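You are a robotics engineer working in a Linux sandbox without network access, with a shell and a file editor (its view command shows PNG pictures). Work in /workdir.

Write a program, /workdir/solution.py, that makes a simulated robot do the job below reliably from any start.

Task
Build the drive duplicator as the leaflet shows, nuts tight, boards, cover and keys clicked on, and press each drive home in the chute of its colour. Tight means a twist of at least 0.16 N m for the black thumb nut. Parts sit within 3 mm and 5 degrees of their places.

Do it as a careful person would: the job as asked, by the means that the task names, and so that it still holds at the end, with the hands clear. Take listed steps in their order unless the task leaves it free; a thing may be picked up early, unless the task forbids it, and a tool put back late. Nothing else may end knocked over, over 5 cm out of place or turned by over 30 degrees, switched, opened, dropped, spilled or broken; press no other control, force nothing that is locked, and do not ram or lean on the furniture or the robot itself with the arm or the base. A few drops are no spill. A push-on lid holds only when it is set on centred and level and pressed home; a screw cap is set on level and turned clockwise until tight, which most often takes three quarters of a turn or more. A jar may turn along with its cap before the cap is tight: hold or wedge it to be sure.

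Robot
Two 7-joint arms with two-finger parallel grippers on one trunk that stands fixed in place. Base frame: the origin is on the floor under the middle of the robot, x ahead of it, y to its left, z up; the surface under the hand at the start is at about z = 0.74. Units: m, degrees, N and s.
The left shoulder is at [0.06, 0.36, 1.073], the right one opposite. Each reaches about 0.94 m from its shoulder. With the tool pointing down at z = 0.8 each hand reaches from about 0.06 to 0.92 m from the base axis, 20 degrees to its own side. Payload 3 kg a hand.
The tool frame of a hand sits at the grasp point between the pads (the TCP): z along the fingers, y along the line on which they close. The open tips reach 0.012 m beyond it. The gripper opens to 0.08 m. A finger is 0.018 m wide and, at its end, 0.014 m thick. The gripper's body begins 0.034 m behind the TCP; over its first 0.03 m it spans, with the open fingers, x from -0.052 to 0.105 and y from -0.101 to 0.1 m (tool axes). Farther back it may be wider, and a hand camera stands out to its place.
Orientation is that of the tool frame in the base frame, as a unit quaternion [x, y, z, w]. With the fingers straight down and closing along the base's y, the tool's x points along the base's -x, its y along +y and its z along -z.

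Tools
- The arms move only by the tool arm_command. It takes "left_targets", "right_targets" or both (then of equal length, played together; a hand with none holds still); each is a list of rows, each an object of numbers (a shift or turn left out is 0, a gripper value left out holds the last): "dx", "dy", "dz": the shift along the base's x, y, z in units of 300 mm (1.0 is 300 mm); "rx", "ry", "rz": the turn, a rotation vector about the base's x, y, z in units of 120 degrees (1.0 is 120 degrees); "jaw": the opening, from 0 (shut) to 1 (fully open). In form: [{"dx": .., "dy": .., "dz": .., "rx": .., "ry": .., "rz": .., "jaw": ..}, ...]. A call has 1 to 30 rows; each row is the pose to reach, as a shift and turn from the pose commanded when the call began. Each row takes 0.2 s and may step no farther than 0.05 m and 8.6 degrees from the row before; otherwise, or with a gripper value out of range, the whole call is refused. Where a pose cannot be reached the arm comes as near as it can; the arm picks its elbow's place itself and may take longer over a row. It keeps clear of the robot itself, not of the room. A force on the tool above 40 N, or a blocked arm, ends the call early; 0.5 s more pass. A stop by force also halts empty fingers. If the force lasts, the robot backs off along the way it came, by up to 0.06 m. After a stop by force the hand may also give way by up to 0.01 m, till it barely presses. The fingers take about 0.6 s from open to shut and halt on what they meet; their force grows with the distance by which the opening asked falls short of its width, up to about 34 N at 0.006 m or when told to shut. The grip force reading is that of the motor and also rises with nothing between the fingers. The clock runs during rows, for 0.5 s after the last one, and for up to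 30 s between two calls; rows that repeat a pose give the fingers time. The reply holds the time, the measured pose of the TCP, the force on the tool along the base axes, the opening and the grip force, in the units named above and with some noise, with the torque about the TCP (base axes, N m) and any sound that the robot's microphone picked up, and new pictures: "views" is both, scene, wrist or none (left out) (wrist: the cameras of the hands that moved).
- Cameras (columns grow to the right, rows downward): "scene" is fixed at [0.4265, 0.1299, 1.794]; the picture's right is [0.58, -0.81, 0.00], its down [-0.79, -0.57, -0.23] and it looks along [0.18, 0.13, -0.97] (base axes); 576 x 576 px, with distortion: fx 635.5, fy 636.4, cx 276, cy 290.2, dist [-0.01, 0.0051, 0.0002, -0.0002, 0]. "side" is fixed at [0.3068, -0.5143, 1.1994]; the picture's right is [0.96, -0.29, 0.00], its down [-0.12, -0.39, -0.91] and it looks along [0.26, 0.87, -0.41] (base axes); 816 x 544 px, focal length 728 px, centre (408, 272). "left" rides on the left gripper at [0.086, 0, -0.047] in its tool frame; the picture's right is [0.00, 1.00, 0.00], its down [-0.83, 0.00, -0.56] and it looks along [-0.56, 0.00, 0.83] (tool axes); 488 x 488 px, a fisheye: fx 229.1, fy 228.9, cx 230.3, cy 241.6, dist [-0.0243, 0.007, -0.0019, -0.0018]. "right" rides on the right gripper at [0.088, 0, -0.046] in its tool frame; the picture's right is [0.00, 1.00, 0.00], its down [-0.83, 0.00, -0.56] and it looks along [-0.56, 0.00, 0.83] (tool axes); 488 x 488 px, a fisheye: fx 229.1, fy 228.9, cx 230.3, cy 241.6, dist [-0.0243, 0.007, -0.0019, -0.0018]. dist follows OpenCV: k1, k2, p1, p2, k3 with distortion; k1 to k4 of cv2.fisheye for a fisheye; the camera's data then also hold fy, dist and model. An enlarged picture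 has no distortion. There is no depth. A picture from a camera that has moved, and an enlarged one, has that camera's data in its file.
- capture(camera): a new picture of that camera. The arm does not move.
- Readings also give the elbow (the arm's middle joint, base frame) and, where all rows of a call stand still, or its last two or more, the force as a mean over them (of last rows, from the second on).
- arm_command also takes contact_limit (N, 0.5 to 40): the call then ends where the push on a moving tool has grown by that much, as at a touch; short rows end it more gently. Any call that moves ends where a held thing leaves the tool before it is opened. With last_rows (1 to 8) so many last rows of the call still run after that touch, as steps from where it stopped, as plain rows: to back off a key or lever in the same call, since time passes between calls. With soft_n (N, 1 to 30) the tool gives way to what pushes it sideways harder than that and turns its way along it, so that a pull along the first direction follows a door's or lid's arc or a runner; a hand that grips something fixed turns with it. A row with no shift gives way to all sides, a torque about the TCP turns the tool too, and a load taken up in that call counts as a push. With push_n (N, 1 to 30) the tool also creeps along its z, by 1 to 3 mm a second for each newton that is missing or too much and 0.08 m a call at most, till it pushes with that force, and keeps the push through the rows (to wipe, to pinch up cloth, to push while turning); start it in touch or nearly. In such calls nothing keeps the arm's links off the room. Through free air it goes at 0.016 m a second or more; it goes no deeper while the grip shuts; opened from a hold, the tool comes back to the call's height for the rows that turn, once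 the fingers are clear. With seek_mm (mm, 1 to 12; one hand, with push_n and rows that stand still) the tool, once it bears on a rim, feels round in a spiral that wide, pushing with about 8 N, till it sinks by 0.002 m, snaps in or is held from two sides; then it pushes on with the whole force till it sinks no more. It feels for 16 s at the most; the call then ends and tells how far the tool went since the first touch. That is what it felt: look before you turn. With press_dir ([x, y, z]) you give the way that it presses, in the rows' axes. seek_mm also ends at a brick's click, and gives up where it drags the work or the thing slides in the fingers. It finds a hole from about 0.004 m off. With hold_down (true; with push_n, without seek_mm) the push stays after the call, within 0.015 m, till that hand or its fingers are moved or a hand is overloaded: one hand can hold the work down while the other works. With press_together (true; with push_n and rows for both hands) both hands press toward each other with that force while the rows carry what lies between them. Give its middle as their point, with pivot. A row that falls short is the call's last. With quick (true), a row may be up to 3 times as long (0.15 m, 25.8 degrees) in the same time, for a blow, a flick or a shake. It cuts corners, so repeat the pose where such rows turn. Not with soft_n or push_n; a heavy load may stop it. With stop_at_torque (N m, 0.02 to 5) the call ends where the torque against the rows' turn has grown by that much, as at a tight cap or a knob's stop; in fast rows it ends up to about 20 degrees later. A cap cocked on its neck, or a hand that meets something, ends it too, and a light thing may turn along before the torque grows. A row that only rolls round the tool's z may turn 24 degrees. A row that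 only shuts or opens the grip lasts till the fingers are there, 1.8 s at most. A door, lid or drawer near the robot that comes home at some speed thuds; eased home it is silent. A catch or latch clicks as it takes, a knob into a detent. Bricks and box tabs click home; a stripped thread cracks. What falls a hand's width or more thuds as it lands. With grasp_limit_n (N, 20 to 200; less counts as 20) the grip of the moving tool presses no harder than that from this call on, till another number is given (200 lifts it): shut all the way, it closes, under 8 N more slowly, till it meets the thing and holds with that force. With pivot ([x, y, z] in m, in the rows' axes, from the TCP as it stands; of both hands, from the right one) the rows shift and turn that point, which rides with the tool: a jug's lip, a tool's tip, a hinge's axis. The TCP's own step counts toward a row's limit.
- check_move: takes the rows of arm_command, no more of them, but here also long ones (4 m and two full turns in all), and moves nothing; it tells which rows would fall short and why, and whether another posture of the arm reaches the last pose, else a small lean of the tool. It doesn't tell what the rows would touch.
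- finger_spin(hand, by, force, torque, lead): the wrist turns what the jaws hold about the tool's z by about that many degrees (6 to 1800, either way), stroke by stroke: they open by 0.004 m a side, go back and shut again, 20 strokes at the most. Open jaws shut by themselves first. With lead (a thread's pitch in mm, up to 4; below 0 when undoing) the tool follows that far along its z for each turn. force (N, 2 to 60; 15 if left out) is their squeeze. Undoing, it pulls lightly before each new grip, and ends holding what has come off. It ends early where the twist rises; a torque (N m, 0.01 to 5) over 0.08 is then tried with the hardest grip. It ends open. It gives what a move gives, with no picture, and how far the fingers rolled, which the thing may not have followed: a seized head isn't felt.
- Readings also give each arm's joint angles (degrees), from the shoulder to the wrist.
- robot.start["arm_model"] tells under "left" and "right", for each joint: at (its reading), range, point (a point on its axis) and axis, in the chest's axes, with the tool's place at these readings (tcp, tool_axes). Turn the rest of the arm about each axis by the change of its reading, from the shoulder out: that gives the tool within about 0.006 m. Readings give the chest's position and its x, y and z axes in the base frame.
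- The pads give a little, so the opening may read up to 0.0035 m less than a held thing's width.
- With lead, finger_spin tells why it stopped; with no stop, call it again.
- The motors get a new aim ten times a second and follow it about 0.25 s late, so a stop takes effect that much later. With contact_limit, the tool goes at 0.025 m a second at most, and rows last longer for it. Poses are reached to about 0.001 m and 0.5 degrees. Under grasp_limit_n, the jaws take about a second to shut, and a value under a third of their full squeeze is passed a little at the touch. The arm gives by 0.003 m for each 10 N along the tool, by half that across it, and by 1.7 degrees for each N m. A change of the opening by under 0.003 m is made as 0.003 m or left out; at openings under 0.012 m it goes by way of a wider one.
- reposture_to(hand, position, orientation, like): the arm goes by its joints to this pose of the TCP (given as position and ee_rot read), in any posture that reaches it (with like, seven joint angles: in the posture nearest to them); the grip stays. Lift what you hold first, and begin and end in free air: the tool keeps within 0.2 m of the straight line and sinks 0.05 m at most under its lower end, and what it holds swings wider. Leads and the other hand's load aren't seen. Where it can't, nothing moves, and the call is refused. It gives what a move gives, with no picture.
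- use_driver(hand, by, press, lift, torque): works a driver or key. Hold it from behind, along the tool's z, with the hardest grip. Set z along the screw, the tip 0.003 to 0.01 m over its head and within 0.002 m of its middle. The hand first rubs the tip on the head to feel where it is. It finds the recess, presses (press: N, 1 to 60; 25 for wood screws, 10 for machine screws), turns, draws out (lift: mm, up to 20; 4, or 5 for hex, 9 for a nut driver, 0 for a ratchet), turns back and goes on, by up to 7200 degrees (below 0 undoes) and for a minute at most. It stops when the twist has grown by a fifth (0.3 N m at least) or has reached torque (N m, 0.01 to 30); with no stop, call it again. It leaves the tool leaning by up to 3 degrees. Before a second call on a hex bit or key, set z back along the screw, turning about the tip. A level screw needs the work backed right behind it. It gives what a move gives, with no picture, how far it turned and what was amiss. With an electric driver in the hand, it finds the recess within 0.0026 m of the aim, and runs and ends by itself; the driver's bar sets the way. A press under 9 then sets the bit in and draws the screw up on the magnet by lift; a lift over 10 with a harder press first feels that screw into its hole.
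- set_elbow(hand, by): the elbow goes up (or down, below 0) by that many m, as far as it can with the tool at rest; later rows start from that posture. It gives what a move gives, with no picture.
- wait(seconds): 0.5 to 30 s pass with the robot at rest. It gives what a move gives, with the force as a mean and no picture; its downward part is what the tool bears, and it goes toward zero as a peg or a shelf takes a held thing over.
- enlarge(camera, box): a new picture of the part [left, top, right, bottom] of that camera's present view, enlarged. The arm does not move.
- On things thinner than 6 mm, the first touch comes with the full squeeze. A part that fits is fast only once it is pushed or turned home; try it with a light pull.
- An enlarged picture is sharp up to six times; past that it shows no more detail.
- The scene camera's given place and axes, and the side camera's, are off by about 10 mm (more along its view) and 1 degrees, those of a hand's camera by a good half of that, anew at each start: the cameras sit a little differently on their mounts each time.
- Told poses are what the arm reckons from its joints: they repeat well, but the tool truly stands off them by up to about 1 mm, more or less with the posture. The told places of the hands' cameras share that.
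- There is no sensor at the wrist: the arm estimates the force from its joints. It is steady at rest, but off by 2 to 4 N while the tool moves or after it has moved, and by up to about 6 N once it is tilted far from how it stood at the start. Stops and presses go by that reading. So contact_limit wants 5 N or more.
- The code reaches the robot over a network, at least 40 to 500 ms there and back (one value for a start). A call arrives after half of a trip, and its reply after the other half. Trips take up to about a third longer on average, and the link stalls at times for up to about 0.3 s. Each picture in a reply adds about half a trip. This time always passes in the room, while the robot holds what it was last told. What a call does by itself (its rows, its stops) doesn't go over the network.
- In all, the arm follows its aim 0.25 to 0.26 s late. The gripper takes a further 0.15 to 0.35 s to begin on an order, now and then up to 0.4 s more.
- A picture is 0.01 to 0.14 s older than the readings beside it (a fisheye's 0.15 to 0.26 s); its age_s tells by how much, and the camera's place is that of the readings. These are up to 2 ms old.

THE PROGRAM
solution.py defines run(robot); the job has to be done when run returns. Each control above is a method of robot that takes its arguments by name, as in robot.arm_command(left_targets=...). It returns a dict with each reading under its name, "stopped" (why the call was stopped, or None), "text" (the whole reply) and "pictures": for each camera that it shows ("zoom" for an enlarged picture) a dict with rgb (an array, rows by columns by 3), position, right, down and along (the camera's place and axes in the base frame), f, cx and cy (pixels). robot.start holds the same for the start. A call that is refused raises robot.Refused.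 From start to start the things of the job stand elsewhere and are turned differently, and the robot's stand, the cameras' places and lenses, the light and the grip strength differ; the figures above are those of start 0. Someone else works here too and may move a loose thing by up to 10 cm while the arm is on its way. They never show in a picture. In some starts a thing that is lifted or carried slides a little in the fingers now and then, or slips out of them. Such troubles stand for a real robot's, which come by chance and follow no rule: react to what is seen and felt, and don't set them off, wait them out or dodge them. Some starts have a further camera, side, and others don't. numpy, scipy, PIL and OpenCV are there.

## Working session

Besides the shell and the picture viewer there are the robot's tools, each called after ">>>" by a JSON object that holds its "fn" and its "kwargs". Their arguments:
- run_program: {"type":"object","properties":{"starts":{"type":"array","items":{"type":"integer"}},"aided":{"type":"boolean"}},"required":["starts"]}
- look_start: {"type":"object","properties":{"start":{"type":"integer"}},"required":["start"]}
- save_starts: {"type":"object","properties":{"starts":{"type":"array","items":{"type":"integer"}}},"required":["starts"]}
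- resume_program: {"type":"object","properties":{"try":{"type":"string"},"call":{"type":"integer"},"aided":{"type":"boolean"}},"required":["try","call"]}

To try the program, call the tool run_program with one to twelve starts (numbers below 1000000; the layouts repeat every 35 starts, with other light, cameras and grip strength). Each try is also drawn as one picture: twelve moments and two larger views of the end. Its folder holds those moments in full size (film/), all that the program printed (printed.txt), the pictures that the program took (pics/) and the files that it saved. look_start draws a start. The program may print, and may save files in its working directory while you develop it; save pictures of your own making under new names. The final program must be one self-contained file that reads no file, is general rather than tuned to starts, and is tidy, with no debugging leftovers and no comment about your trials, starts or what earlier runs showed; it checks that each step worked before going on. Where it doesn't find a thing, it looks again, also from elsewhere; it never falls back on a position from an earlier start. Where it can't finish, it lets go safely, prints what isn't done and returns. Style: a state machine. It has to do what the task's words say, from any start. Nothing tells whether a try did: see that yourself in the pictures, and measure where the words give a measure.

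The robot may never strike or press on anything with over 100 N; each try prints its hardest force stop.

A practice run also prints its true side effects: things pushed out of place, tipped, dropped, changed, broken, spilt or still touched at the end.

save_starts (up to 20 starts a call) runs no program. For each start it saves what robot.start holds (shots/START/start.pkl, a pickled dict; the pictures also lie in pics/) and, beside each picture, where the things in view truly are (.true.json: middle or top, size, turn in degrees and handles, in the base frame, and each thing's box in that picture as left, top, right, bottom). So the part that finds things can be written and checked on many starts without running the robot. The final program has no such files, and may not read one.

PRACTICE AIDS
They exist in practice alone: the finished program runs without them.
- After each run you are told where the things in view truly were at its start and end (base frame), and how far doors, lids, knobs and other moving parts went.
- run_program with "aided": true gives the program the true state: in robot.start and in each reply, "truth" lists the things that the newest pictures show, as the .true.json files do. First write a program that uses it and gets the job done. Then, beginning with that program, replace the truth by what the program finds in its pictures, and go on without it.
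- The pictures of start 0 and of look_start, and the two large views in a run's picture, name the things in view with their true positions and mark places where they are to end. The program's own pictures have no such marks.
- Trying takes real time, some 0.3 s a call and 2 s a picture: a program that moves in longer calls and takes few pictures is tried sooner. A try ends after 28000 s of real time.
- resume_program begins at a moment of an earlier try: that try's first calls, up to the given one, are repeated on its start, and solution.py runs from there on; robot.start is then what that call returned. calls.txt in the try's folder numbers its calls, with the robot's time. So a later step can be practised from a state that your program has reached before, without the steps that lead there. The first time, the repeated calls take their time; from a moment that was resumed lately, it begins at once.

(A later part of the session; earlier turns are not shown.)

```bash
cd /workdir && cat src/d_fit.py src/e_arm.py src/f_plan.py
```

```text
# ---------------------------------------------------------------- fitting a shape to the edges in pictures

def tones(rgb):
    """Brightness and two colour channels in which a step counts alike in light and in shade."""
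    c = np.log(rgb.astype(np.float32) + 14)
    return cv2.transform(c, np.array([[0.3, 0.5, 0.2], [0.6, -0.6, 0], [0.25, 0.25, -0.5]], np.float32))


def sample(image, uv):
    flat = np.ascontiguousarray(uv, np.float32).reshape(-1, uv.shape[-2] if uv.ndim > 2 else 1, 2)
    parts = [cv2.remap(image, flat[i:i + 30000], None, cv2.INTER_LINEAR, borderMode=cv2.BORDER_REPLICATE)
             for i in range(0, len(flat), 30000)]
    return np.concatenate(parts).reshape(uv.shape[:-1] + image.shape[2:])


def smoothed(view, sigma):
    if sigma not in view.smoothed:
        view.smoothed[sigma] = tones(cv2.GaussianBlur(view.rgb.astype(np.float32), (0, 0), sigma))
    return view.smoothed[sigma]


def directions(image, faint):
    """The direction of the edge in each pixel, as cosine and sine of twice its angle, short where it is faint."""
    gx, gy = (cv2.Sobel(image, cv2.CV_32F, *order, scale=1 / 8) for order in ((1, 0), (0, 1)))
    a, b = np.sum(gx * gx - gy * gy, -1), 2 * np.sum(gx * gy, -1)
    return np.stack([a, b], -1) / (np.hypot(a, b) + faint ** 2)[..., None]


class Outline:
    """The edge points of a shape at the pose T that one view shows, less those behind other things."""

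    def __init__(self, view, shape, T, screens=(), most=420):
        eye = view.T[:3, 3]
        index, points = shape.visible(apply(inv(T), eye))
        world = apply(T, points)
        uv = view.project(world)
        step = view.project(world + 0.2 * MM * shape.along[index] @ T[:3, :3].T) - uv
        scale = view.f[0] * MM / np.linalg.norm(world - eye, axis=1)
        keep = view.inside(uv, 4) & (np.linalg.norm(step, axis=1) > 0.05 * scale)
        keep &= (world - eye) @ view.T[:3, 2] > 0
        for other, at, grow in list(screens) + view.screens:
            back = inv(at)
            keep[keep] = ~other.hides(apply(back, world[keep]), apply(back, eye), grow)
        keep = np.flatnonzero(keep)
        if len(keep) > most:
            keep = keep[np.linspace(0, len(keep) - 1, most).astype(int)]
        self.view, self.index, self.points, self.uv = view, index[keep], points[keep], uv[keep]
        self.weight = shape.weight[self.index]
        self.along = unit(step[keep])
        self.normal = self.along[:, ::-1] * [1, -1]
        self.scale = float(np.median(scale[keep])) if len(keep) else 1.0

    def steps(self, reach):
        """The strength of the picture's steps across each edge point, up to reach pixels to either side."""
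        gap = max(0.5, reach / 14)
        image = smoothed(self.view, 0.7 if gap < 1 else 1.4)
        offsets = np.arange(-math.ceil(reach / gap) - 2, math.ceil(reach / gap) + 3) * gap
        line = self.uv[:, None] + offsets[:, None] * self.normal[:, None]
        wide = np.clip(0.3 * self.scale, 1.0, 2.0)
        profile = sum(sample(image, line + k * wide * self.along[:, None]) for k in (-1, 0, 1)) / 3
        return offsets[2:-2], np.linalg.norm(profile[:, 3:-1] + 0.5 * profile[:, 4:]
                                             - profile[:, 1:-3] - 0.5 * profile[:, :-4], axis=2) / (2 * gap)

    def match(self, reach):
        """Finds the step nearest to each edge point; a point without one gets no trust."""
        offsets, strength = self.steps(reach)
        floor = 1.5 * np.percentile(strength, 30) + 0.004
        peak = np.zeros(strength.shape, bool)
        peak[:, 1:-1] = (strength[:, 1:-1] >= strength[:, :-2]) & (strength[:, 1:-1] > strength[:, 2:])
        clear = np.maximum(strength - floor, 0)
        merit = peak * clear / (clear + 0.05) * np.exp(-1.2 * (offsets / reach) ** 2)
        k = np.clip(merit.argmax(1), 1, len(offsets) - 2)
        n = np.arange(len(k))
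        before, at, after = strength[n, k - 1], strength[n, k], strength[n, k + 1]
        fine = np.clip(0.5 * (before - after) / np.minimum(before - 2 * at + after, -1e-9), -0.5, 0.5)
        self.reach, self.offset = reach, offsets[k] + fine * (offsets[1] - offsets[0])
        self.found = self.uv + self.offset[:, None] * self.normal
        self.trust = (merit[n, k] > 0) * clear[n, k] / (clear[n, k] + 0.012)
        return self

    def misses(self, T):
        return np.sum((self.view.project(apply(T, self.points)) - self.found) * self.normal, 1)

    def support(self):
        """The share of the edge points that have a step in the picture right on them."""
        near = np.abs(self.offset) < 0.7 + 0.25 * self.scale
        return float(np.sum(self.weight * near * np.minimum(1, 2 * self.trust))), float(np.sum(self.weight))


def twist(x):
    """The pose for a shift in mm and a turn in degrees."""
    return pose(np.asarray(x[:3]) * MM, rot(np.radians(x[3:6])))


def untwist(T):
    return np.r_[T[:3, 3] / MM, np.degrees(rotvec(T))]


def adjust(sights, x, spread, reaches, screens=()):
    """Changes the numbers x until in each sight (view, shape, placing) the shape lies on the view's edges.

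    placing(x, view) gives the shape's pose, spread how far each number may be from nought, and reaches how
    far (mm) each round looks for an edge. Gives the numbers and the share of the edges that were found."""
    stiff = np.diag(1 / np.asarray(spread, float) ** 2)
    for reach in tuple(reaches) + (None,):
        outlines = [(Outline(view, shape, placing(x, view), screens), placing) for view, shape, placing in sights]
        outlines = [(o.match(max(2.0, (reach or 0.5) * o.scale)), placing) for o, placing in outlines
                    if len(o.index) >= 8]
        if not outlines:
            return x, 0.0
        for _ in range(3 if reach else 0):
            normal, pull = stiff.copy(), stiff @ x
            for o, placing in outlines:
                r = o.misses(placing(x, o.view))
                J = np.stack([o.misses(placing(x + 0.02 * e, o.view)) - r for e in np.eye(len(x))], 1) / 0.02
                w = o.weight * o.trust / (1 + (r / (0.3 * o.reach)) ** 2) ** 2
                w *= min(1.0, 24 / len(r)) / (0.25 ** 2 + (0.06 * o.scale) ** 2)
                normal += J.T @ (J * w[:, None])
                pull += J.T @ (w * r)
            x = x - np.linalg.solve(normal, pull)
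    found, total = np.sum([o.support() for o, _ in outlines], 0)
    return x, found / total


def fit(views, shape, T, spread, reaches=(2.0, 1.0, 0.5, 0.4), screens=(), prior=None):
    """The shape's pose, sought from T on, and its share of edges found.

    spread tells how far it may be from prior, in mm and degrees along the shape's own axes."""
    pivot, back = pose(shape.middle), pose(-shape.middle)
    frame = (T if prior is None else prior) @ pivot
    sights = [(view, shape, lambda x, _: frame @ twist(x) @ back) for view in views]
    x, support = adjust(sights, untwist(inv(frame) @ T @ pivot), spread, reaches, screens)
    return frame @ twist(x) @ back, support


def lattice(axes, reach, step):
    """Shifts of up to reach mm along two axes."""
    n = np.arange(-round(reach / step), round(reach / step) + 1) * step * MM
    return np.stack(np.meshgrid(n, n), -1).reshape(-1, 2) @ np.asarray(axes, float)


def sweep(views, shape, poses, shifts, screens=(), count=3):
    """Tries each pose at each shift, and gives the few at which the pictures' edges run most like the shape's."""
    found = []
    for T in poses:
        score, total = np.zeros(len(shifts)), 1e-6
        for view in views:
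            o = Outline(view, shape, T, screens, 200)
            if len(o.index) < 8:
                continue
            sigma = 0.7 if o.scale < 2 else 1.4 if o.scale < 5 else 2.8
            if ("directions", sigma) not in view.smoothed:
                view.smoothed["directions", sigma] = directions(smoothed(view, sigma), 0.03 / sigma)
            world = apply(T, o.points)
            slope = np.stack([view.project(world + 2 * MM * e) - o.uv for e in np.eye(3)], 1) / (2 * MM)
            edges = sample(view.smoothed["directions", sigma], o.uv[:, None] + shifts @ slope)
            x, y = o.normal.T
            score += np.einsum("nkc,nc->k", edges, np.stack([x * x - y * y, 2 * x * y], 1) * o.weight[:, None])
            total += o.weight.sum()
        found.append((score.max() / total, shifted(T, shifts[score.argmax()])))
    return [T for _, T in sorted(found, key=lambda f: -f[0])[:count]]


def best_fit(views, shape, poses, spread, reaches=(1.5, 1.0, 0.5, 0.4), screens=()):
    return max((fit(views, shape, T, spread, reaches, screens) for T in poses), key=lambda found: found[1])
# ---------------------------------------------------------------- the arm's joints and links

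class Arm:
    """One arm's kinematics. Its methods take and give many postures (rows of seven angles in degrees) at once."""

    def __init__(self, hand, start):
        model = start["arm_model"][hand]
        chest = pose(start["chest position"], np.array(start["chest axes"]).T)
        self.side = 1 if hand == "left" else -1
        self.zero = np.array(model["at"], float)
        self.low, self.high = np.array(model["range"], float).T
        self.axis = unit(np.array(model["axis"]) @ chest[:3, :3].T)
        self.point = apply(chest, model["point"])
        u, _, vt = np.linalg.svd(np.array(model["tool_axes"]).T)
        self.tool = chest @ pose(model["tcp"], u @ vt)
        self.shoulder = self.point[0]

    def chain(self, q):
        """The joints' places, their axes and the tool's pose."""
        turn = np.radians(np.atleast_2d(q) - self.zero)
        R, p = np.tile(np.eye(3), (len(turn), 1, 1)), np.zeros((len(turn), 3))
        places, axes = [], []
        for axis, point, angle in zip(self.axis, self.point, turn.T[:, :, None, None]):
            places.append(R @ point + p)
            axes.append(R @ axis)
            K = np.cross(np.eye(3), axis)
            R = R @ (np.eye(3) + np.sin(angle) * K + (1 - np.cos(angle)) * (K @ K))
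            p = places[-1] - R @ point
        T = np.tile(np.eye(4), (len(turn), 1, 1))
        T[:, :3, :3], T[:, :3, 3] = R, p
        return np.stack(places, 1), np.stack(axes, 1), T @ self.tool

    def solve(self, poses, seed=None):
        """Postures with the elbow up that reach these poses, and by how many degrees they stay off the joints' ends."""
        poses = np.asarray(poses).reshape(-1, 4, 4)
        if seed is None:
            out = poses[:, :3, 3] - 0.21 * poses[:, :3, 2] - self.shoulder
            bearing = np.degrees(np.arctan2(out[:, 1], out[:, 0]))
            across = poses[:, :3, 1] - poses[:, :3, 2] * (poses[:, 2, 1] / (poses[:, 2, 2] - 1))[:, None]
            yaw = np.degrees(np.arctan2(-across[:, 0], across[:, 1]))
            q = np.tile([0.0, 10, 0, 110, 0, 60, 0], (len(poses), 1))
            q[:, 0], q[:, 6] = -self.side * bearing, wrap(self.side * (yaw - bearing) + 45) - 45
        else:
            q = np.array(np.broadcast_to(seed, (len(poses), 7)), float)
        for _ in range(20):
            places, axes, T = self.chain(q)
            turn = Rotation.from_matrix(poses[:, :3, :3] @ T[:, :3, :3].transpose(0, 2, 1)).as_rotvec()
            miss = np.hstack([poses[:, :3, 3] - T[:, :3, 3], 0.3 * turn])
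            if np.abs(miss).max() < 0.02 * MM:
                break
            J = np.concatenate([np.cross(axes, T[:, None, :3, 3] - places), 0.3 * axes], 2)
            inverse = J @ np.linalg.inv(J.transpose(0, 2, 1) @ J + 5e-5 * np.eye(6))
            step = (inverse @ miss[:, :, None])[:, :, 0]
            idle = unit(np.eye(7)[2] - (inverse @ J[:, 2, :, None])[:, :, 0])
            slope = np.sum(idle * SPRINGS * (np.radians(q) + step), 1) / (np.sum(idle ** 2 * SPRINGS, 1) + 0.2)
            step -= idle * slope[:, None]
            q += np.degrees(step / np.maximum(1, 2.5 * np.abs(step).max(1, keepdims=True)))
            q[:, 3] = np.maximum(q[:, 3], STRETCHED)
        ends = np.minimum(q - self.low, self.high - q)
        ends[:, 3] = np.minimum(ends[:, 3], q[:, 3] - STRETCHED)
        return q, np.where(np.abs(miss).max(1) < 0.5 * MM, ends.min(1), -1.0)

    def spheres(self, q):
        """Centres of the spheres that hold the links from the elbow to the flange; LINK_RADII has their radii."""
        places, axes, T = self.chain(q)
        elbow, wrist, pin = places[:, 3], places[:, 5], axes[:, 3]
        along, bulge = -self.side * axes[:, 4], -self.side * axes[:, 5]
        z = T[:, :3, 2]
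        flange = T[:, :3, 3] - 0.207 * z
        return np.stack([elbow + 0.05 * pin, elbow - 0.05 * pin, wrist - 0.3 * along, wrist - 0.22 * along,
                         wrist - 0.17 * along + 0.05 * bulge, wrist - 0.11 * along + 0.085 * bulge,
                         wrist - 0.06 * along + 0.09 * bulge, wrist + 0.075 * bulge, wrist,
                         flange - 0.035 * z, flange + 0.02 * z, flange + 0.07 * z], 1), T


STRETCHED = 28.0
SPRINGS = np.array([0, 0, 1, 0, 0.15, 0, 0])
LINK_RADII = np.array([60, 60, 65, 65, 50, 40, 42, 60, 60, 52, 52, 52]) * MM
# ---------------------------------------------------------------- what stands where, and how the hand gets past it

HAND_BOXES = MM * np.array([[(-19, -102, -45), (19, 102, -34)], [(-24, -104, -110), (24, 104, -45)],
                            [(-53, -30, -110), (45, 30, -45)], [(45, -20, -95), (108, 20, -48)]])
HAND_CORNERS = np.array([(x, y, z) for box in HAND_BOXES for x in box[:, 0] for y in box[:, 1] for z in box[:, 2]])
FINGER_BONUS = 3 * MM
LEAST_ROOM = 3.2 * MM


def box_room(points, low, high):
    d = np.maximum(low - points, points - high)
    return np.linalg.norm(np.maximum(d, 0), axis=-1) + np.minimum(d.max(-1), 0)


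def hand_room(points, opening):
    """How far the hand is from these points, given in the tool's frame. The fingers may come nearer than the rest."""
    x, y, z = points.T
    across = np.abs(y) - opening / 2
    thickness = 13.5 * MM + 0.2 * (12 * MM - z)
    d = np.stack([np.abs(x) - 9 * MM, np.maximum(-across, across - thickness),
                  np.maximum(z - 12 * MM, -36 * MM - z)])
    room = np.linalg.norm(np.maximum(d, 0), axis=0) + np.minimum(d.max(0), 0) + FINGER_BONUS
    return min([room.min()] + [box_room(points, *box).min() for box in HAND_BOXES])


class Thing:
    def __init__(self, kind, T):
        self.kind, self.T, self.seat = kind, T, None


class Obstacles:
    """Points that the arm keeps away from, together with the table and the wall on the left."""

    def __init__(self, points, table, wall):
        self.points, self.table, self.wall = points, table, wall
        self.tall = points[points[:, 2] > table + 0.06]

    def near(self, T, reach):
        close = np.abs(self.points[:, :2] - T[:2, 3]).max(1) < reach
        return self.points[close & (self.points[:, 2] > T[2, 3] - reach + 0.1)]

    def hand(self, T, opening, load=None):
        """The room round the hand at the pose T, and round its load (a shape and its pose in the tool's frame)."""
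        corners = apply(T, HAND_CORNERS)
        room = min(corners[:, 2].min() - self.table, self.wall - corners[:, 1].max() - 5 * MM)
        points = self.near(T, 0.17)
        if len(points):
            room = min(room, hand_room(apply(inv(T), points), opening))
        if load:
            shape, at = load[0], T @ load[1]
            corners = apply(at, shape.corners)
            room = min(room, corners[:, 2].min() - self.table, self.wall - corners[:, 1].max())
            points = self.near(at, 0.15)
            if len(points):
                room = min(room, box_room(apply(inv(at), points), shape.low, shape.high).min())
        return room

    def links(self, centres):
        room = np.minimum(centres[:, 2] - self.table, self.wall - centres[:, 1])
        if len(self.tall):
            room = np.minimum(room, cdist(centres, self.tall).min(1))
        return (room - LINK_RADII).min() - 10 * MM


def pose_costs(arm, poses, rise):
    """What it costs in reach to go down by rise to each of these poses, and the postures at them."""
    q, low = arm.solve(poses)
    _, high = arm.solve([shifted(T, rise * UP) for T in poses], q)
    ends = np.minimum(low, high)
    return q, np.where(ends > 3, 4 * np.exp(-ends / 8) + (q[:, 4] / 90) ** 2, np.inf)


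def room_cost(arm, q, obstacles, opening, rise):
    """What it costs in room to go straight down by rise to the posture q."""
    centres, T = arm.spheres(q)
    room = obstacles.links(centres[0])
    for up in (0, 0.15, 0.4, 0.7, 1):
        room = min(room, obstacles.hand(shifted(T[0], up * rise * UP), opening))
        if room < LEAST_ROOM:
            return np.inf
    return 3 * math.exp((LEAST_ROOM - room) / (2 * MM))


def way(arm, q0, q1):
    """Postures that take the tool from q0 to q1 along a straight line, turning about the upright."""
    share = np.linspace(0, 1, 13)[:, None]
    along = arm.chain(q0 + share * (q1 - q0))[2]
    yaw = np.unwrap([yaw_of(T[:3, :3] @ DOWN) for T in along], period=360)
    A, B = (pose(along[i, :3, 3], rot_z(-yaw[i]) @ along[i, :3, :3]) for i in (0, -1))
    lean = math.degrees(math.acos(min(1.0, -max(A[2, 2], B[2, 2]))))
    n = math.ceil(max(np.linalg.norm(B[:3, 3] - A[:3, 3]) / 0.3, abs(yaw[-1] - yaw[0]) * lean / 3500,
                      np.abs(q1 - q0)[:6].max() / 70, 0.1))
    share = np.arange(1, n + 1) / n
    poses = [blend(A, B, s) for s in share]
    for T, s in zip(poses, share):
        T[:3, :3] = rot_z(yaw[0] + s * (yaw[-1] - yaw[0])) @ T[:3, :3]
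    even = q0 + share[:, None] * (q1 - q0)
    q, ends = arm.solve(poses, even)
    good = (ends > 2) & (np.abs(q - even).max(1) < 50)
    good[-1] = False
    return np.where(good[:, None], q, even)


def way_room(arm, postures, obstacles, opening, load):
    steps = [np.linspace(a, b, 2 + int(np.abs(b - a).max() / 5)) for a, b in zip(postures, postures[1:])]
    return min(min(obstacles.links(centres), obstacles.hand(T, opening, load))
               for centres, T in zip(*arm.spheres(np.vstack(steps))))


def raised(arm, q, height):
    """The posture with the tool at least that high, drawn in toward the shoulder as far as need be."""
    T = arm.chain(q)[2][0]
    if T[2, 3] > height - 15 * MM:
        return q
    inward = unit((arm.shoulder - T[:3, 3]) * [1, 1, 0])
    above, ends = arm.solve([shifted(T, (height - T[2, 3]) * UP + d * inward) for d in np.arange(8) * 0.02], q)
    return above[np.argmax(ends > 3)] if np.any(ends > 3) else q


def route(arm, q0, q1, obstacles, opening, load):
    """The postures by which the tool gets from q0 to q1 as low as is safe, and the room on that way."""
    wanted = min([25 * MM] + [0.7 * way_room(arm, [q, q], obstacles, opening, load) for q in (q0, q1)])
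    best = None
    for height in (0, 0.09, 0.13, 0.17, 0.21, 0.26, 0.31, 0.36):
        first, last = (raised(arm, q, obstacles.table + height) for q in (q0, q1))
        postures = [q0] + [first] * (first is not q0) + list(way(arm, first, last)) + [q1] * (last is not q1)
        room = way_room(arm, postures, obstacles, opening, load)
        if best is None or room > best[1]:
            best = postures[1:], room
        if room >= wanted:
            break
    return best
```

```bash
cd /workdir && cat src/g_hand.py src/h_find.py src/i_cell.py
```

```text
# ---------------------------------------------------------------- one hand with its camera

def finger_shape():
    """One finger, standing on its side: x away from the other finger, y along the tool's z."""
    s = Shape()
    s.solids.append(Solid([(0, -45), (27, -45), (14, 12), (0, 12)], -10.5, 10.5))
    return s.done()


def palm_shape():
    s = Shape()
    s.solids.append(Solid(rectangle(-20, 20, -102, 102), -110, -34))
    return s.done()


def pads_shape():
    """The edges of the black pads that the camera sees when the fingers are open."""
    s, front = Shape(0.7), (1, 0, 0)
    s.solids = PALM.solids
    for side in (-1, 1):
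        s.edge((8.8, side * 49, -3.5), (8.8, side * 49, 8), front, front)
        s.edge((8.8, side * 41, 9.3), (8.8, side * 48, 9.3), front, front)
        s.edge((7.5, side * 48.8, -5), (-7, side * 48.8, -5), -UP, -UP)
        s.edge((-8.8, side * 41, -5.25), (-8.8, side * 47.5, -5.25), -UP, -UP)
    return s.done()


FINGER, PALM = finger_shape(), palm_shape()
PADS = pads_shape()
FINGER_AXES = np.array([[0.0, 0, 1], [1, 0, 0], [0, 1, 0]])
OPEN = 80 * MM


class Trouble(Exception):
    """A step did not go as it should."""


class Hand:
    def __init__(self, robot, name, readings):
        self.robot, self.name, self.readings = robot, name, readings
        self.arm = Arm(name, robot.start)
        self.lens = View(robot.start["pictures"][name])
        self.mount = inv(self.pose) @ self.lens.told
        self.fix = np.eye(4)
        self.aim, self.jaw = self.pose, OPEN
        self.thing, self.hold = None, None

    def read(self, what):
        return np.array(self.readings[self.name + "_" + what], float)

    @property
    def pose(self):
        return pose(self.read("position"), Rotation.from_quat(self.read("ee_rot")).as_matrix())

    @property
    def posture(self):
        return self.read("joint angles")

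    @property
    def width(self):
        return float(self.read("grip_width"))

    @property
    def load(self):
        return (self.thing.kind.shape, self.hold) if self.thing else None

    def call(self, control, **arguments):
        try:
            reply = getattr(self.robot, control)(**arguments)
        except self.robot.Refused as refusal:
            raise Trouble(f"{control} was refused: {refusal}")
        self.readings.update(reply)
        return reply

    def move(self, *poses, jaw=None, step=30 * MM, turn=7.0, rest=0, **options):
        """Goes straight through these poses. Gives why it stopped short, or None."""
        self.jaw = self.jaw if jaw is None else float(np.clip(jaw, 0, OPEN))
        path = [self.aim]
        for goal in poses:
            start = path[-1]
            n = math.ceil(max(np.linalg.norm(goal[:3, 3] - start[:3, 3]) / step, angle_between(start, goal) / turn, 0.1))
            path += [blend(start, goal, (i + 1) / n) for i in range(n)]
        path = path[1:] + path[-1:] * rest
        for first in range(0, len(path), 30):
            part, rows = path[first:first + 30], []
            for T in part:
                numbers = np.r_[(T[:3, 3] - self.aim[:3, 3]) / 0.3, np.degrees(rotvec(T @ inv(self.aim))) / 120,
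                                self.jaw / OPEN]
                rows.append(dict(zip(("dx", "dy", "dz", "rx", "ry", "rz", "jaw"), numbers.tolist())))
            stopped = self.call("arm_command", **{self.name + "_targets": rows}, **options)["stopped"]
            self.aim = self.pose if stopped or "push_n" in options else part[-1]
            if stopped:
                return stopped
        return None

    def lift(self, by, **options):
        return self.move(shifted(self.aim, by * UP), **options)

    def set_jaw(self, opening, **options):
        self.move(rest=1, jaw=opening, **options)

    def swing(self, q):
        """Goes by the joints to the posture q. Gives why it stopped short, or None."""
        T = self.arm.chain(q)[2][0]
        stopped = self.call("reposture_to", hand=self.name, position=T[:3, 3].tolist(), like=list(map(float, q)),
                            orientation=Rotation.from_matrix(T[:3, :3]).as_quat().tolist())["stopped"]
        self.aim = self.pose
        return stopped

    def settle(self):
        self.call("wait", seconds=0.5)

    def view(self, picture):
        view = View(picture)
        view.T, view.tool = view.told @ self.fix, view.told @ inv(self.mount)
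        view.screens = [(PALM, view.tool, MM)] + [
            (FINGER, view.tool @ place(yaw=yaw) @ pose((0, self.width / 2, 0), FINGER_AXES), 0.7 * MM) for yaw in HALF]
        self.aim = view.tool
        return view

    def capture(self):
        return self.view(self.call("capture", camera=self.name)["pictures"][self.name])

    def enlarge(self, middle, half):
        half = int(np.clip(half, 41, 170))
        x, y = np.clip(middle, half, self.lens.size - half).astype(int).tolist()
        return self.view(self.call("enlarge", camera=self.name, box=[x - half, y - half, x + half, y + half])
                         ["pictures"]["zoom"])

    def look(self, points, margin=6 * MM, widest=200):
        """Enlarged pictures that together show these points, none over widest pixels of the camera's own."""
        self.lens.T = self.pose @ self.mount @ self.fix
        uv = self.lens.project(points)
        edge = margin * self.lens.f[0] / np.linalg.norm(points - self.lens.T[:3, 3], axis=1).min()
        span = np.ptp(uv, axis=0) + 1
        tile = ((uv - uv.min(0)) / span * np.ceil(span / widest)).astype(int) @ [1, 100]
        return [self.enlarge((part.min(0) + part.max(0)) / 2, np.ptp(part, axis=0).max() / 2 + edge)
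                for part in (uv[tile == number] for number in np.unique(tile)) if len(part) > len(uv) / 30]
# ---------------------------------------------------------------- searching the table for a shape

BINS = 12


def clear_of_hand(view, uv):
    """Which of these pixels show the table, not the hand."""
    if view.mask is None:
        view.mask = np.ones(view.rgb.shape[:2], np.uint8)
        for shape, T, _ in view.screens:
            corners = apply(inv(view.T) @ T, shape.solids[0].corners)
            lines = np.linspace(corners[:, None], corners[None], 9).reshape(-1, 3)
            seen = view.pixels(lines[lines[:, 2] > 0.2 * np.linalg.norm(lines, axis=1)])
            if len(seen) and (shape is FINGER or not view.model):
                cv2.fillConvexPoly(view.mask, cv2.convexHull(seen.astype(np.int32)), 0)
        view.mask = cv2.erode(view.mask, np.ones((9, 9), np.uint8), borderValue=0)
    return sample(view.mask, uv) * view.inside(uv) > 0


def edge_maps(views, height, low, high, cell):
    """For each direction, how clearly an edge crosses each cell of a level plane, and where that plane is seen."""
    x, y = (np.arange(a, b, cell) for a, b in zip(low, high))
    grid = np.stack([*np.meshgrid(x, y, indexing="ij"), np.full((len(x), len(y)), height)], -1)
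    maps, seen = np.zeros((BINS, len(x), len(y)), np.float32), np.zeros((len(x), len(y)), bool)
    for view in views:
        rim = np.array([(u, v) for u in (0, 0.5, 1) for v in (0, 0.5, 1)]) * view.size
        rays = view.rays(rim)
        rays[:, 2] = np.minimum(rays[:, 2], -0.1)
        ends = (view.T[:3, 3] + rays * (height - view.T[2, 3]) / rays[:, 2:])[:, :2]
        (i0, j0), (i1, j1) = (np.clip((f(ends, 0) - low) / cell, 0, seen.shape).astype(int) for f in (np.min, np.max))
        if min(i1 - i0, j1 - j0) < 8:
            continue
        uv = view.project(grid[i0:i1, j0:j1])
        valid = cv2.erode(clear_of_hand(view, uv).astype(np.uint8), np.ones((3, 3), np.uint8)) > 0
        blur = 0.5 * cell * view.f[0] / (view.T[2, 3] - height)
        flat = sample(smoothed(view, 0.7 if blur < 1 else 1.4 if blur < 2 else 2.8), uv)
        edges = directions(flat, 0.014) * valid[..., None]
        clearness = np.sum(edges ** 2, -1) + 1e-9
        for k, angle in enumerate(np.arange(BINS) * 2 * np.pi / BINS):
            along = np.maximum(0, edges @ np.float32([-math.cos(angle), math.sin(angle)]))
            np.maximum(maps[k, i0:i1, j0:j1], along * along * along / clearness, out=maps[k, i0:i1, j0:j1])
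        seen[i0:i1, j0:j1] |= valid
    return maps, seen


def candidates(views, kind, foot, low, high, count):
    """The likeliest poses of a kind, by the rims of its top, within the corners low and high."""
    shape = kind.shape
    top = np.flatnonzero((shape.a[:, 2] - shape.b[:, 2] > 0.9) & (np.abs(shape.point[:, 2] - kind.top) < 4 * MM))
    top = top[np.linspace(0, len(top) - 1, 56).astype(int)]
    normal = shape.b[top, :2]
    points = shape.point[top, :2] + normal * shape.radius[top, None]
    radius = np.linalg.norm(points, axis=1).max()
    cell = 0.65 * MM + radius / 60
    edge = math.ceil(radius / cell) + 1
    low = np.asarray(low) - edge * cell
    maps, seen = edge_maps(views, foot + kind.top, low, np.asarray(high) + edge * cell, cell)
    crowd = cv2.blur(maps.mean(0), (9, 9))
    maps = [np.where(seen, cv2.GaussianBlur(m, (0, 0), 0.7) - crowd, 0.15).astype(np.float32) for m in maps]
    n, m = np.array(seen.shape) - 2 * edge
    best, turn = np.full((n, m), -1.0, np.float32), np.zeros((n, m))
    for yaw in [0] if kind.round else np.linspace(0, 180, round(2 * radius / cell), endpoint=False):
        R = rot_z(yaw)[:2, :2]
        bins = np.round((np.degrees(np.arctan2(normal[:, 1], normal[:, 0])) + yaw) * BINS / 180).astype(int) % BINS
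        total = np.zeros((n, m), np.float32)
        for k, (i, j) in zip(bins, edge + np.round(points @ R.T / cell).astype(int)):
            total += maps[k][i:i + n, j:j + m]
        turn[total > best] = yaw
        best = np.maximum(best, total)
    peaks = np.argwhere((best >= cv2.dilate(best, np.ones((9, 9), np.uint8))) & (best > 0.2 * len(top)))
    peaks = peaks[np.argsort(-best[tuple(peaks.T)])[:count]]
    return [(pose((*(low + (p + edge) * cell), foot), rot_z(turn[tuple(p)])), best[tuple(p)] / len(top)) for p in peaks]


def colours(view, kind, paint, T):
    """The tones of a patch of paint, or None where the view doesn't show it."""
    eye = apply(inv(T), view.T[:3, 3])
    uv = view.project(apply(T, paint.points))
    shown = clear_of_hand(view, uv) & (unit(eye - paint.points) @ paint.normal > 0.2)
    shown &= ~kind.shape.hides(paint.points, eye, -0.8 * MM)
    return sample(smoothed(view, 0.7), uv[shown]) - view.grey if shown.mean() > 0.5 else None


def likeness(views, kind, T):
    """How well a kind's colours agree with the pictures, from 0 to 1. The best view counts, since others may glare."""
    matches = []
    for paint in kind.paints:
        found = [tones for tones in (colours(view, kind, paint, T) for view in views) if tones is not None]
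        if found:
            matches.append(max(np.mean(np.exp(-0.5 * np.sum(((tones - paint.colour) / (0.4, 0.15, 0.13)) ** 2, 1)))
                               for tones in found))
    return np.mean(matches) if matches else 0.0


def showing(views, shape, T):
    """Those of the views that show a good share of the shape."""
    points = apply(T, shape.corners)
    return [view for view in views if view.inside(view.project(points)).any()]


def search(views, kinds, low, high, others=(), count=8):
    """Sightings (score, kind, pose) of these kinds, which have one shape, between the corners low and high.

    views are taken from about one place; others, from elsewhere, only help with the colours."""
    shape, sightings = kinds[0].shape, []
    standing = shape is DRIVE
    for T, _ in candidates(views, kinds[0], TABLE + 4 * MM * standing, low, high, count):
        near, far = showing(views, shape, T), showing(others, shape, T)
        for kind in kinds:
            for turned in [T @ place(yaw=yaw) for yaw in (HALF if len(kind.turns) == 1 else (0,))]:
                if likeness(near + far, kind, turned) > 0.3:
                    spread = (3, 3, 3, 1, 1, 3) if standing else (3, 3, 0.7, 0.3, 0.3, 3)
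                    found, support = fit(near, shape, turned, spread, (2.5, 1.2, 0.7))
                    sightings.append((support * likeness(near + far, kind, found) ** 0.7, kind, found))
    return sightings


def overlap(kind, T, other, at):
    """Whether two things at these poses would stand in each other."""
    return any(np.mean(box_room(apply(inv(B) @ A, a.skin), b.low, b.high) < 0) > 0.3
               for a, A, b, B in ((kind.shape, T, other.shape, at), (other.shape, at, kind.shape, T)))


def choose(sightings, wanted, taken=()):
    """The best sightings, as many of each kind as the list wanted names, no two in one place."""
    wanted, chosen = list(wanted), []
    for score, kind, T in sorted(sightings, key=lambda sighting: -sighting[0]):
        if score > 0.3 and kind in wanted and not any(overlap(kind, T, other.kind, other.T)
                                                      for other in chosen + list(taken)):
            wanted.remove(kind)
            chosen.append(Thing(kind, T))
    return chosen


def stereo(views):
    """Points above the table that the first of these whole pictures, taken side by side, shares with the others."""
    first = views[0]
    uv = np.stack(np.meshgrid(*(np.arange(n, dtype=float) for n in first.size)), -1)
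    rays, eye = first.rays(uv), first.T[:3, 3]
    valid = (rays[..., 2] < -0.45) & ((rays @ first.tool[:3, :3]) @ (0.2, 0, 1) > 0.1) & clear_of_hand(first, uv)
    rays[..., 2] = np.minimum(rays[..., 2], -0.4)
    coarse = rays[::4, ::4] / -rays[::4, ::4, 2:]
    spread = np.float32(uv / 4)

    def mean(image):
        return cv2.blur(image, (7, 7))

    def detail(view):
        image = smoothed(view, 0.7)
        return image - cv2.GaussianBlur(image, (0, 0), 3)

    own, rest = detail(first), [detail(view) for view in views[1:]]
    power = mean(np.sum(own * own, -1))
    drops = 1 / np.linspace(1 / (eye[2] - TABLE + 0.04), 1 / (eye[2] - TABLE - 0.29), 130)
    costs = np.zeros((len(drops), *power.shape), np.float32)
    for cost, drop in zip(costs, drops):
        for view, image in zip(views[1:], rest):
            seen = sample(image, sample(np.float32(view.project(eye + drop * coarse)), spread))
            cost += mean(np.sum((own - seen) ** 2, -1)) / (power + 2e-4) / len(rest)
    best = np.clip(costs.argmin(0), 3, len(drops) - 4)
    far, before, at, after, near = (np.take_along_axis(costs, best[None] + k, 0)[0] for k in (-3, -1, 0, 1, 3))
    for k in range(-4, 5):
        np.put_along_axis(costs, np.clip(best[None] + k, 0, len(drops) - 1), 9, 0)
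    valid &= (power > 6e-4) & (at < 0.2) & (np.minimum(far, near) > at + 0.25) & (costs.min(0) > 2 * at + 0.15)
    level = best + np.clip(0.5 * (before - after) / np.maximum(before - 2 * at + after, 1e-6), -1, 1)
    drop = np.interp(level[valid], np.arange(len(drops)), drops)
    points = eye + rays[valid] * (drop / -rays[valid][:, 2])[:, None]
    return points[points[:, 2] > TABLE + 8 * MM]


def columns(points, things):
    """Posts that stand for the points which belong to none of these things and don't stand alone."""
    for thing in things:
        points = points[box_room(apply(inv(thing.T), points), thing.kind.shape.low, thing.kind.shape.high) > 9 * MM]
    cells, counts = np.unique(np.round(points / (7 * MM)), axis=0, return_counts=True)
    cells = cells[counts >= 6] * 7 * MM
    return np.unique(np.vstack([NO_POINTS] + [np.column_stack([cells[:, :2], cells[:, 2] - down])[cells[:, 2] - down > TABLE]
                                              for down in np.arange(15) * 21 * MM]).round(4), axis=0)


def left_edge(views):
    """The y of the first long straight line on the left, where the mat ends before the wall, or None."""
    low, cell = np.array([0.58, 0.58]), 2 * MM
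    maps, seen = edge_maps(views, TABLE, low, (0.9, 0.85), cell)
    share = maps[BINS // 2].sum(0) / np.maximum(seen.sum(0), 40)
    return low[1] + cell * np.argmax(share > 0.55) if share.max() > 0.55 else None


def calibrate(sets, wholes, guess):
    """Finds the error of the camera's mount from sets of pictures of the base and whole ones of the open fingers.

    Gives it together with the base's pose and the share of edges found."""
    spread = np.array([30, 30, 0.5, 0.1, 0.1, 10, 8, 8, 8, 0.8, 0.8, 0.8])
    seen = []
    for views in sets:
        for view in views:
            view.T = view.told
        for T, _ in candidates(views, BASE, TABLE, guess[:2, 3] - 0.04, guess[:2, 3] + 0.04, 1):
            sight = unit(T[:3, 3] - views[0].T[:3, 3])
            poses = [shifted(T @ place(yaw=half + yaw), depth * MM * sight)
                     for half in HALF for yaw in (-1, 0, 1) for depth in range(-15, 16, 5)]
            poses = sweep(views, BASE.shape, poses, lattice(np.eye(3)[:2], 5, 1))
            seen.append((views[0], *best_fit(views, BASE.shape, poses, (3, 3, 4, 1, 1, 1))))
    if len(seen) < 3:
        return np.eye(4), guess, 0.0
    frame = max(seen, key=lambda found: found[2])[1]
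    frame = pose((*frame[:2, 3], TABLE), rot_z(yaw_of(frame)))

    def base(x, view):
        return view.told @ inv(view.told @ twist(x[6:])) @ frame @ twist(x[:6])

    def pads(x, view):
        return view.told @ inv(view.told @ twist(x[6:])) @ view.tool

    def misses(x):
        return np.concatenate([0.3 * x / spread] + [untwist(inv(T) @ base(x, view)) * (2, 2, 1, 1, 1, 4) * support
                                                    for view, T, support in seen])

    rough = least_squares(lambda x: misses(x - 1), np.ones(12), loss="soft_l1", diff_step=1e-3).x - 1
    sights = [(view, BASE.shape, base) for views in sets for view in views]
    x, _ = adjust(sights, rough, spread, (1.5, 1, 0.7))
    for view in map(copy.copy, wholes):
        view.T, view.screens = view.told, []
        sights.append((view, PADS, pads))
    x, support = adjust(sights, x, spread, (3, 2, 1.5, 1, 0.7, 0.5, 0.4))
    return twist(x[6:]), frame @ twist(x[:6]), support
# ---------------------------------------------------------------- the table, and the hands' ways over it

TALLEST = 0.16
PARKS = {"left": (0.27, 0.44, 1.22), "right": (0.27, -0.5, 1.15)}
STATIONS = {"left": ((0.5, 0.42), (0.76, 0.36)), "right": ((0.5, -0.02), (0.76, -0.04))}


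class Cell:
    """What is known of the table. Until it has been surveyed, the hands stay high and away from the wall."""

    def __init__(self, robot):
        readings = dict(robot.start)
        self.hands = [Hand(robot, name, readings) for name in HANDS]
        self.base, self.things = None, []
        self.clutter, self.wall, self.surveyed = NO_POINTS, 0.62, False

    def obstacles(self, without=None):
        if not self.surveyed:
            return Obstacles(NO_POINTS, TABLE + TALLEST, self.wall)
        skins = [apply(thing.T, thing.kind.shape.skin) for thing in self.things + [self.base] if thing is not without]
        return Obstacles(np.vstack(skins + [self.clutter]), TABLE, self.wall)

    def travel(self, hand, q):
        """Takes a hand to the posture q, with the other one out of its way."""
        for other in self.hands:
            if other is not hand:
                self.park(other)
        self.follow(hand, q)

    def park(self, hand):
        spot = pose(PARKS[hand.name], DOWN)
        if np.linalg.norm(hand.pose[:3, 3] - spot[:3, 3]) > 0.03:
            self.follow(hand, hand.arm.solve(spot)[0][0])

    def follow(self, hand, q):
        postures, _ = route(hand.arm, hand.posture, q, self.obstacles(hand.thing), hand.width, hand.load)
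        for posture in postures:
            stopped = hand.swing(posture)
            if stopped:
                raise Trouble(f"the {hand.name} arm stopped on its way: {stopped}")

    def viewpoints(self, hand, target, distance, pitch, tilt):
        """Postures, the easiest first, in which the camera is that far from target and tilt degrees off its upright."""
        yaws = np.arange(-180, 180, 20)
        poses = [pose(target + distance * rot_z(yaw) @ rot_y(-tilt) @ UP - R @ hand.mount[:3, 3], R)
                 for yaw, R in ((yaw, tool_down(yaw, pitch)) for yaw in yaws)]
        postures, ends = hand.arm.solve(poses)
        obstacles = self.obstacles(hand.thing)
        cost = np.abs(postures[:, 4]) - np.minimum(ends, 40)
        return [postures[i] for i in np.argsort(cost) if ends[i] > 12 and abs(postures[i, 4]) < 70
                and way_room(hand.arm, [postures[i]] * 2, obstacles, OPEN, None) > 15 * MM]

    def overview(self, hand, spot):
        """Two sets of pictures from above this spot, taken a few centimetres apart."""
        postures = self.viewpoints(hand, np.r_[spot, TABLE], 0.4, -15, 0)
        if not postures:
            return []
        self.travel(hand, postures[0])
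        sets = []
        for step in (0, 45 * MM):
            if step:
                hand.move(shifted(hand.aim, step * hand.aim[:3, 1] * -np.sign(hand.aim[1, 1])))
            hand.settle()
            whole = hand.capture()
            below = whole.project(whole.T[:3, 3] - UP)
            sets.append([whole] + [hand.enlarge(below + (x, y), 78) for x in (-66, 66) for y in (-66, 66)])
        return sets

    def orbit(self, hand):
        """Pictures of the base from all round it."""
        views, target = [], apply(self.base.T, BASE.shape.middle)
        rounds = [sorted(self.viewpoints(hand, target, 0.31, pitch, tilt), key=lambda q: q[6])
                  for pitch, tilt in ((-20, 0), (5, 25))]
        postures = [found[i] for found in rounds if found for i in {0, len(found) // 2, len(found) - 1}]
        for q in sorted(postures, key=lambda q: q[6]):
            self.travel(hand, q)
            hand.settle()
            views += hand.look(apply(self.base.T, BASE.shape.corners), 15 * MM, 300)
        return views
```

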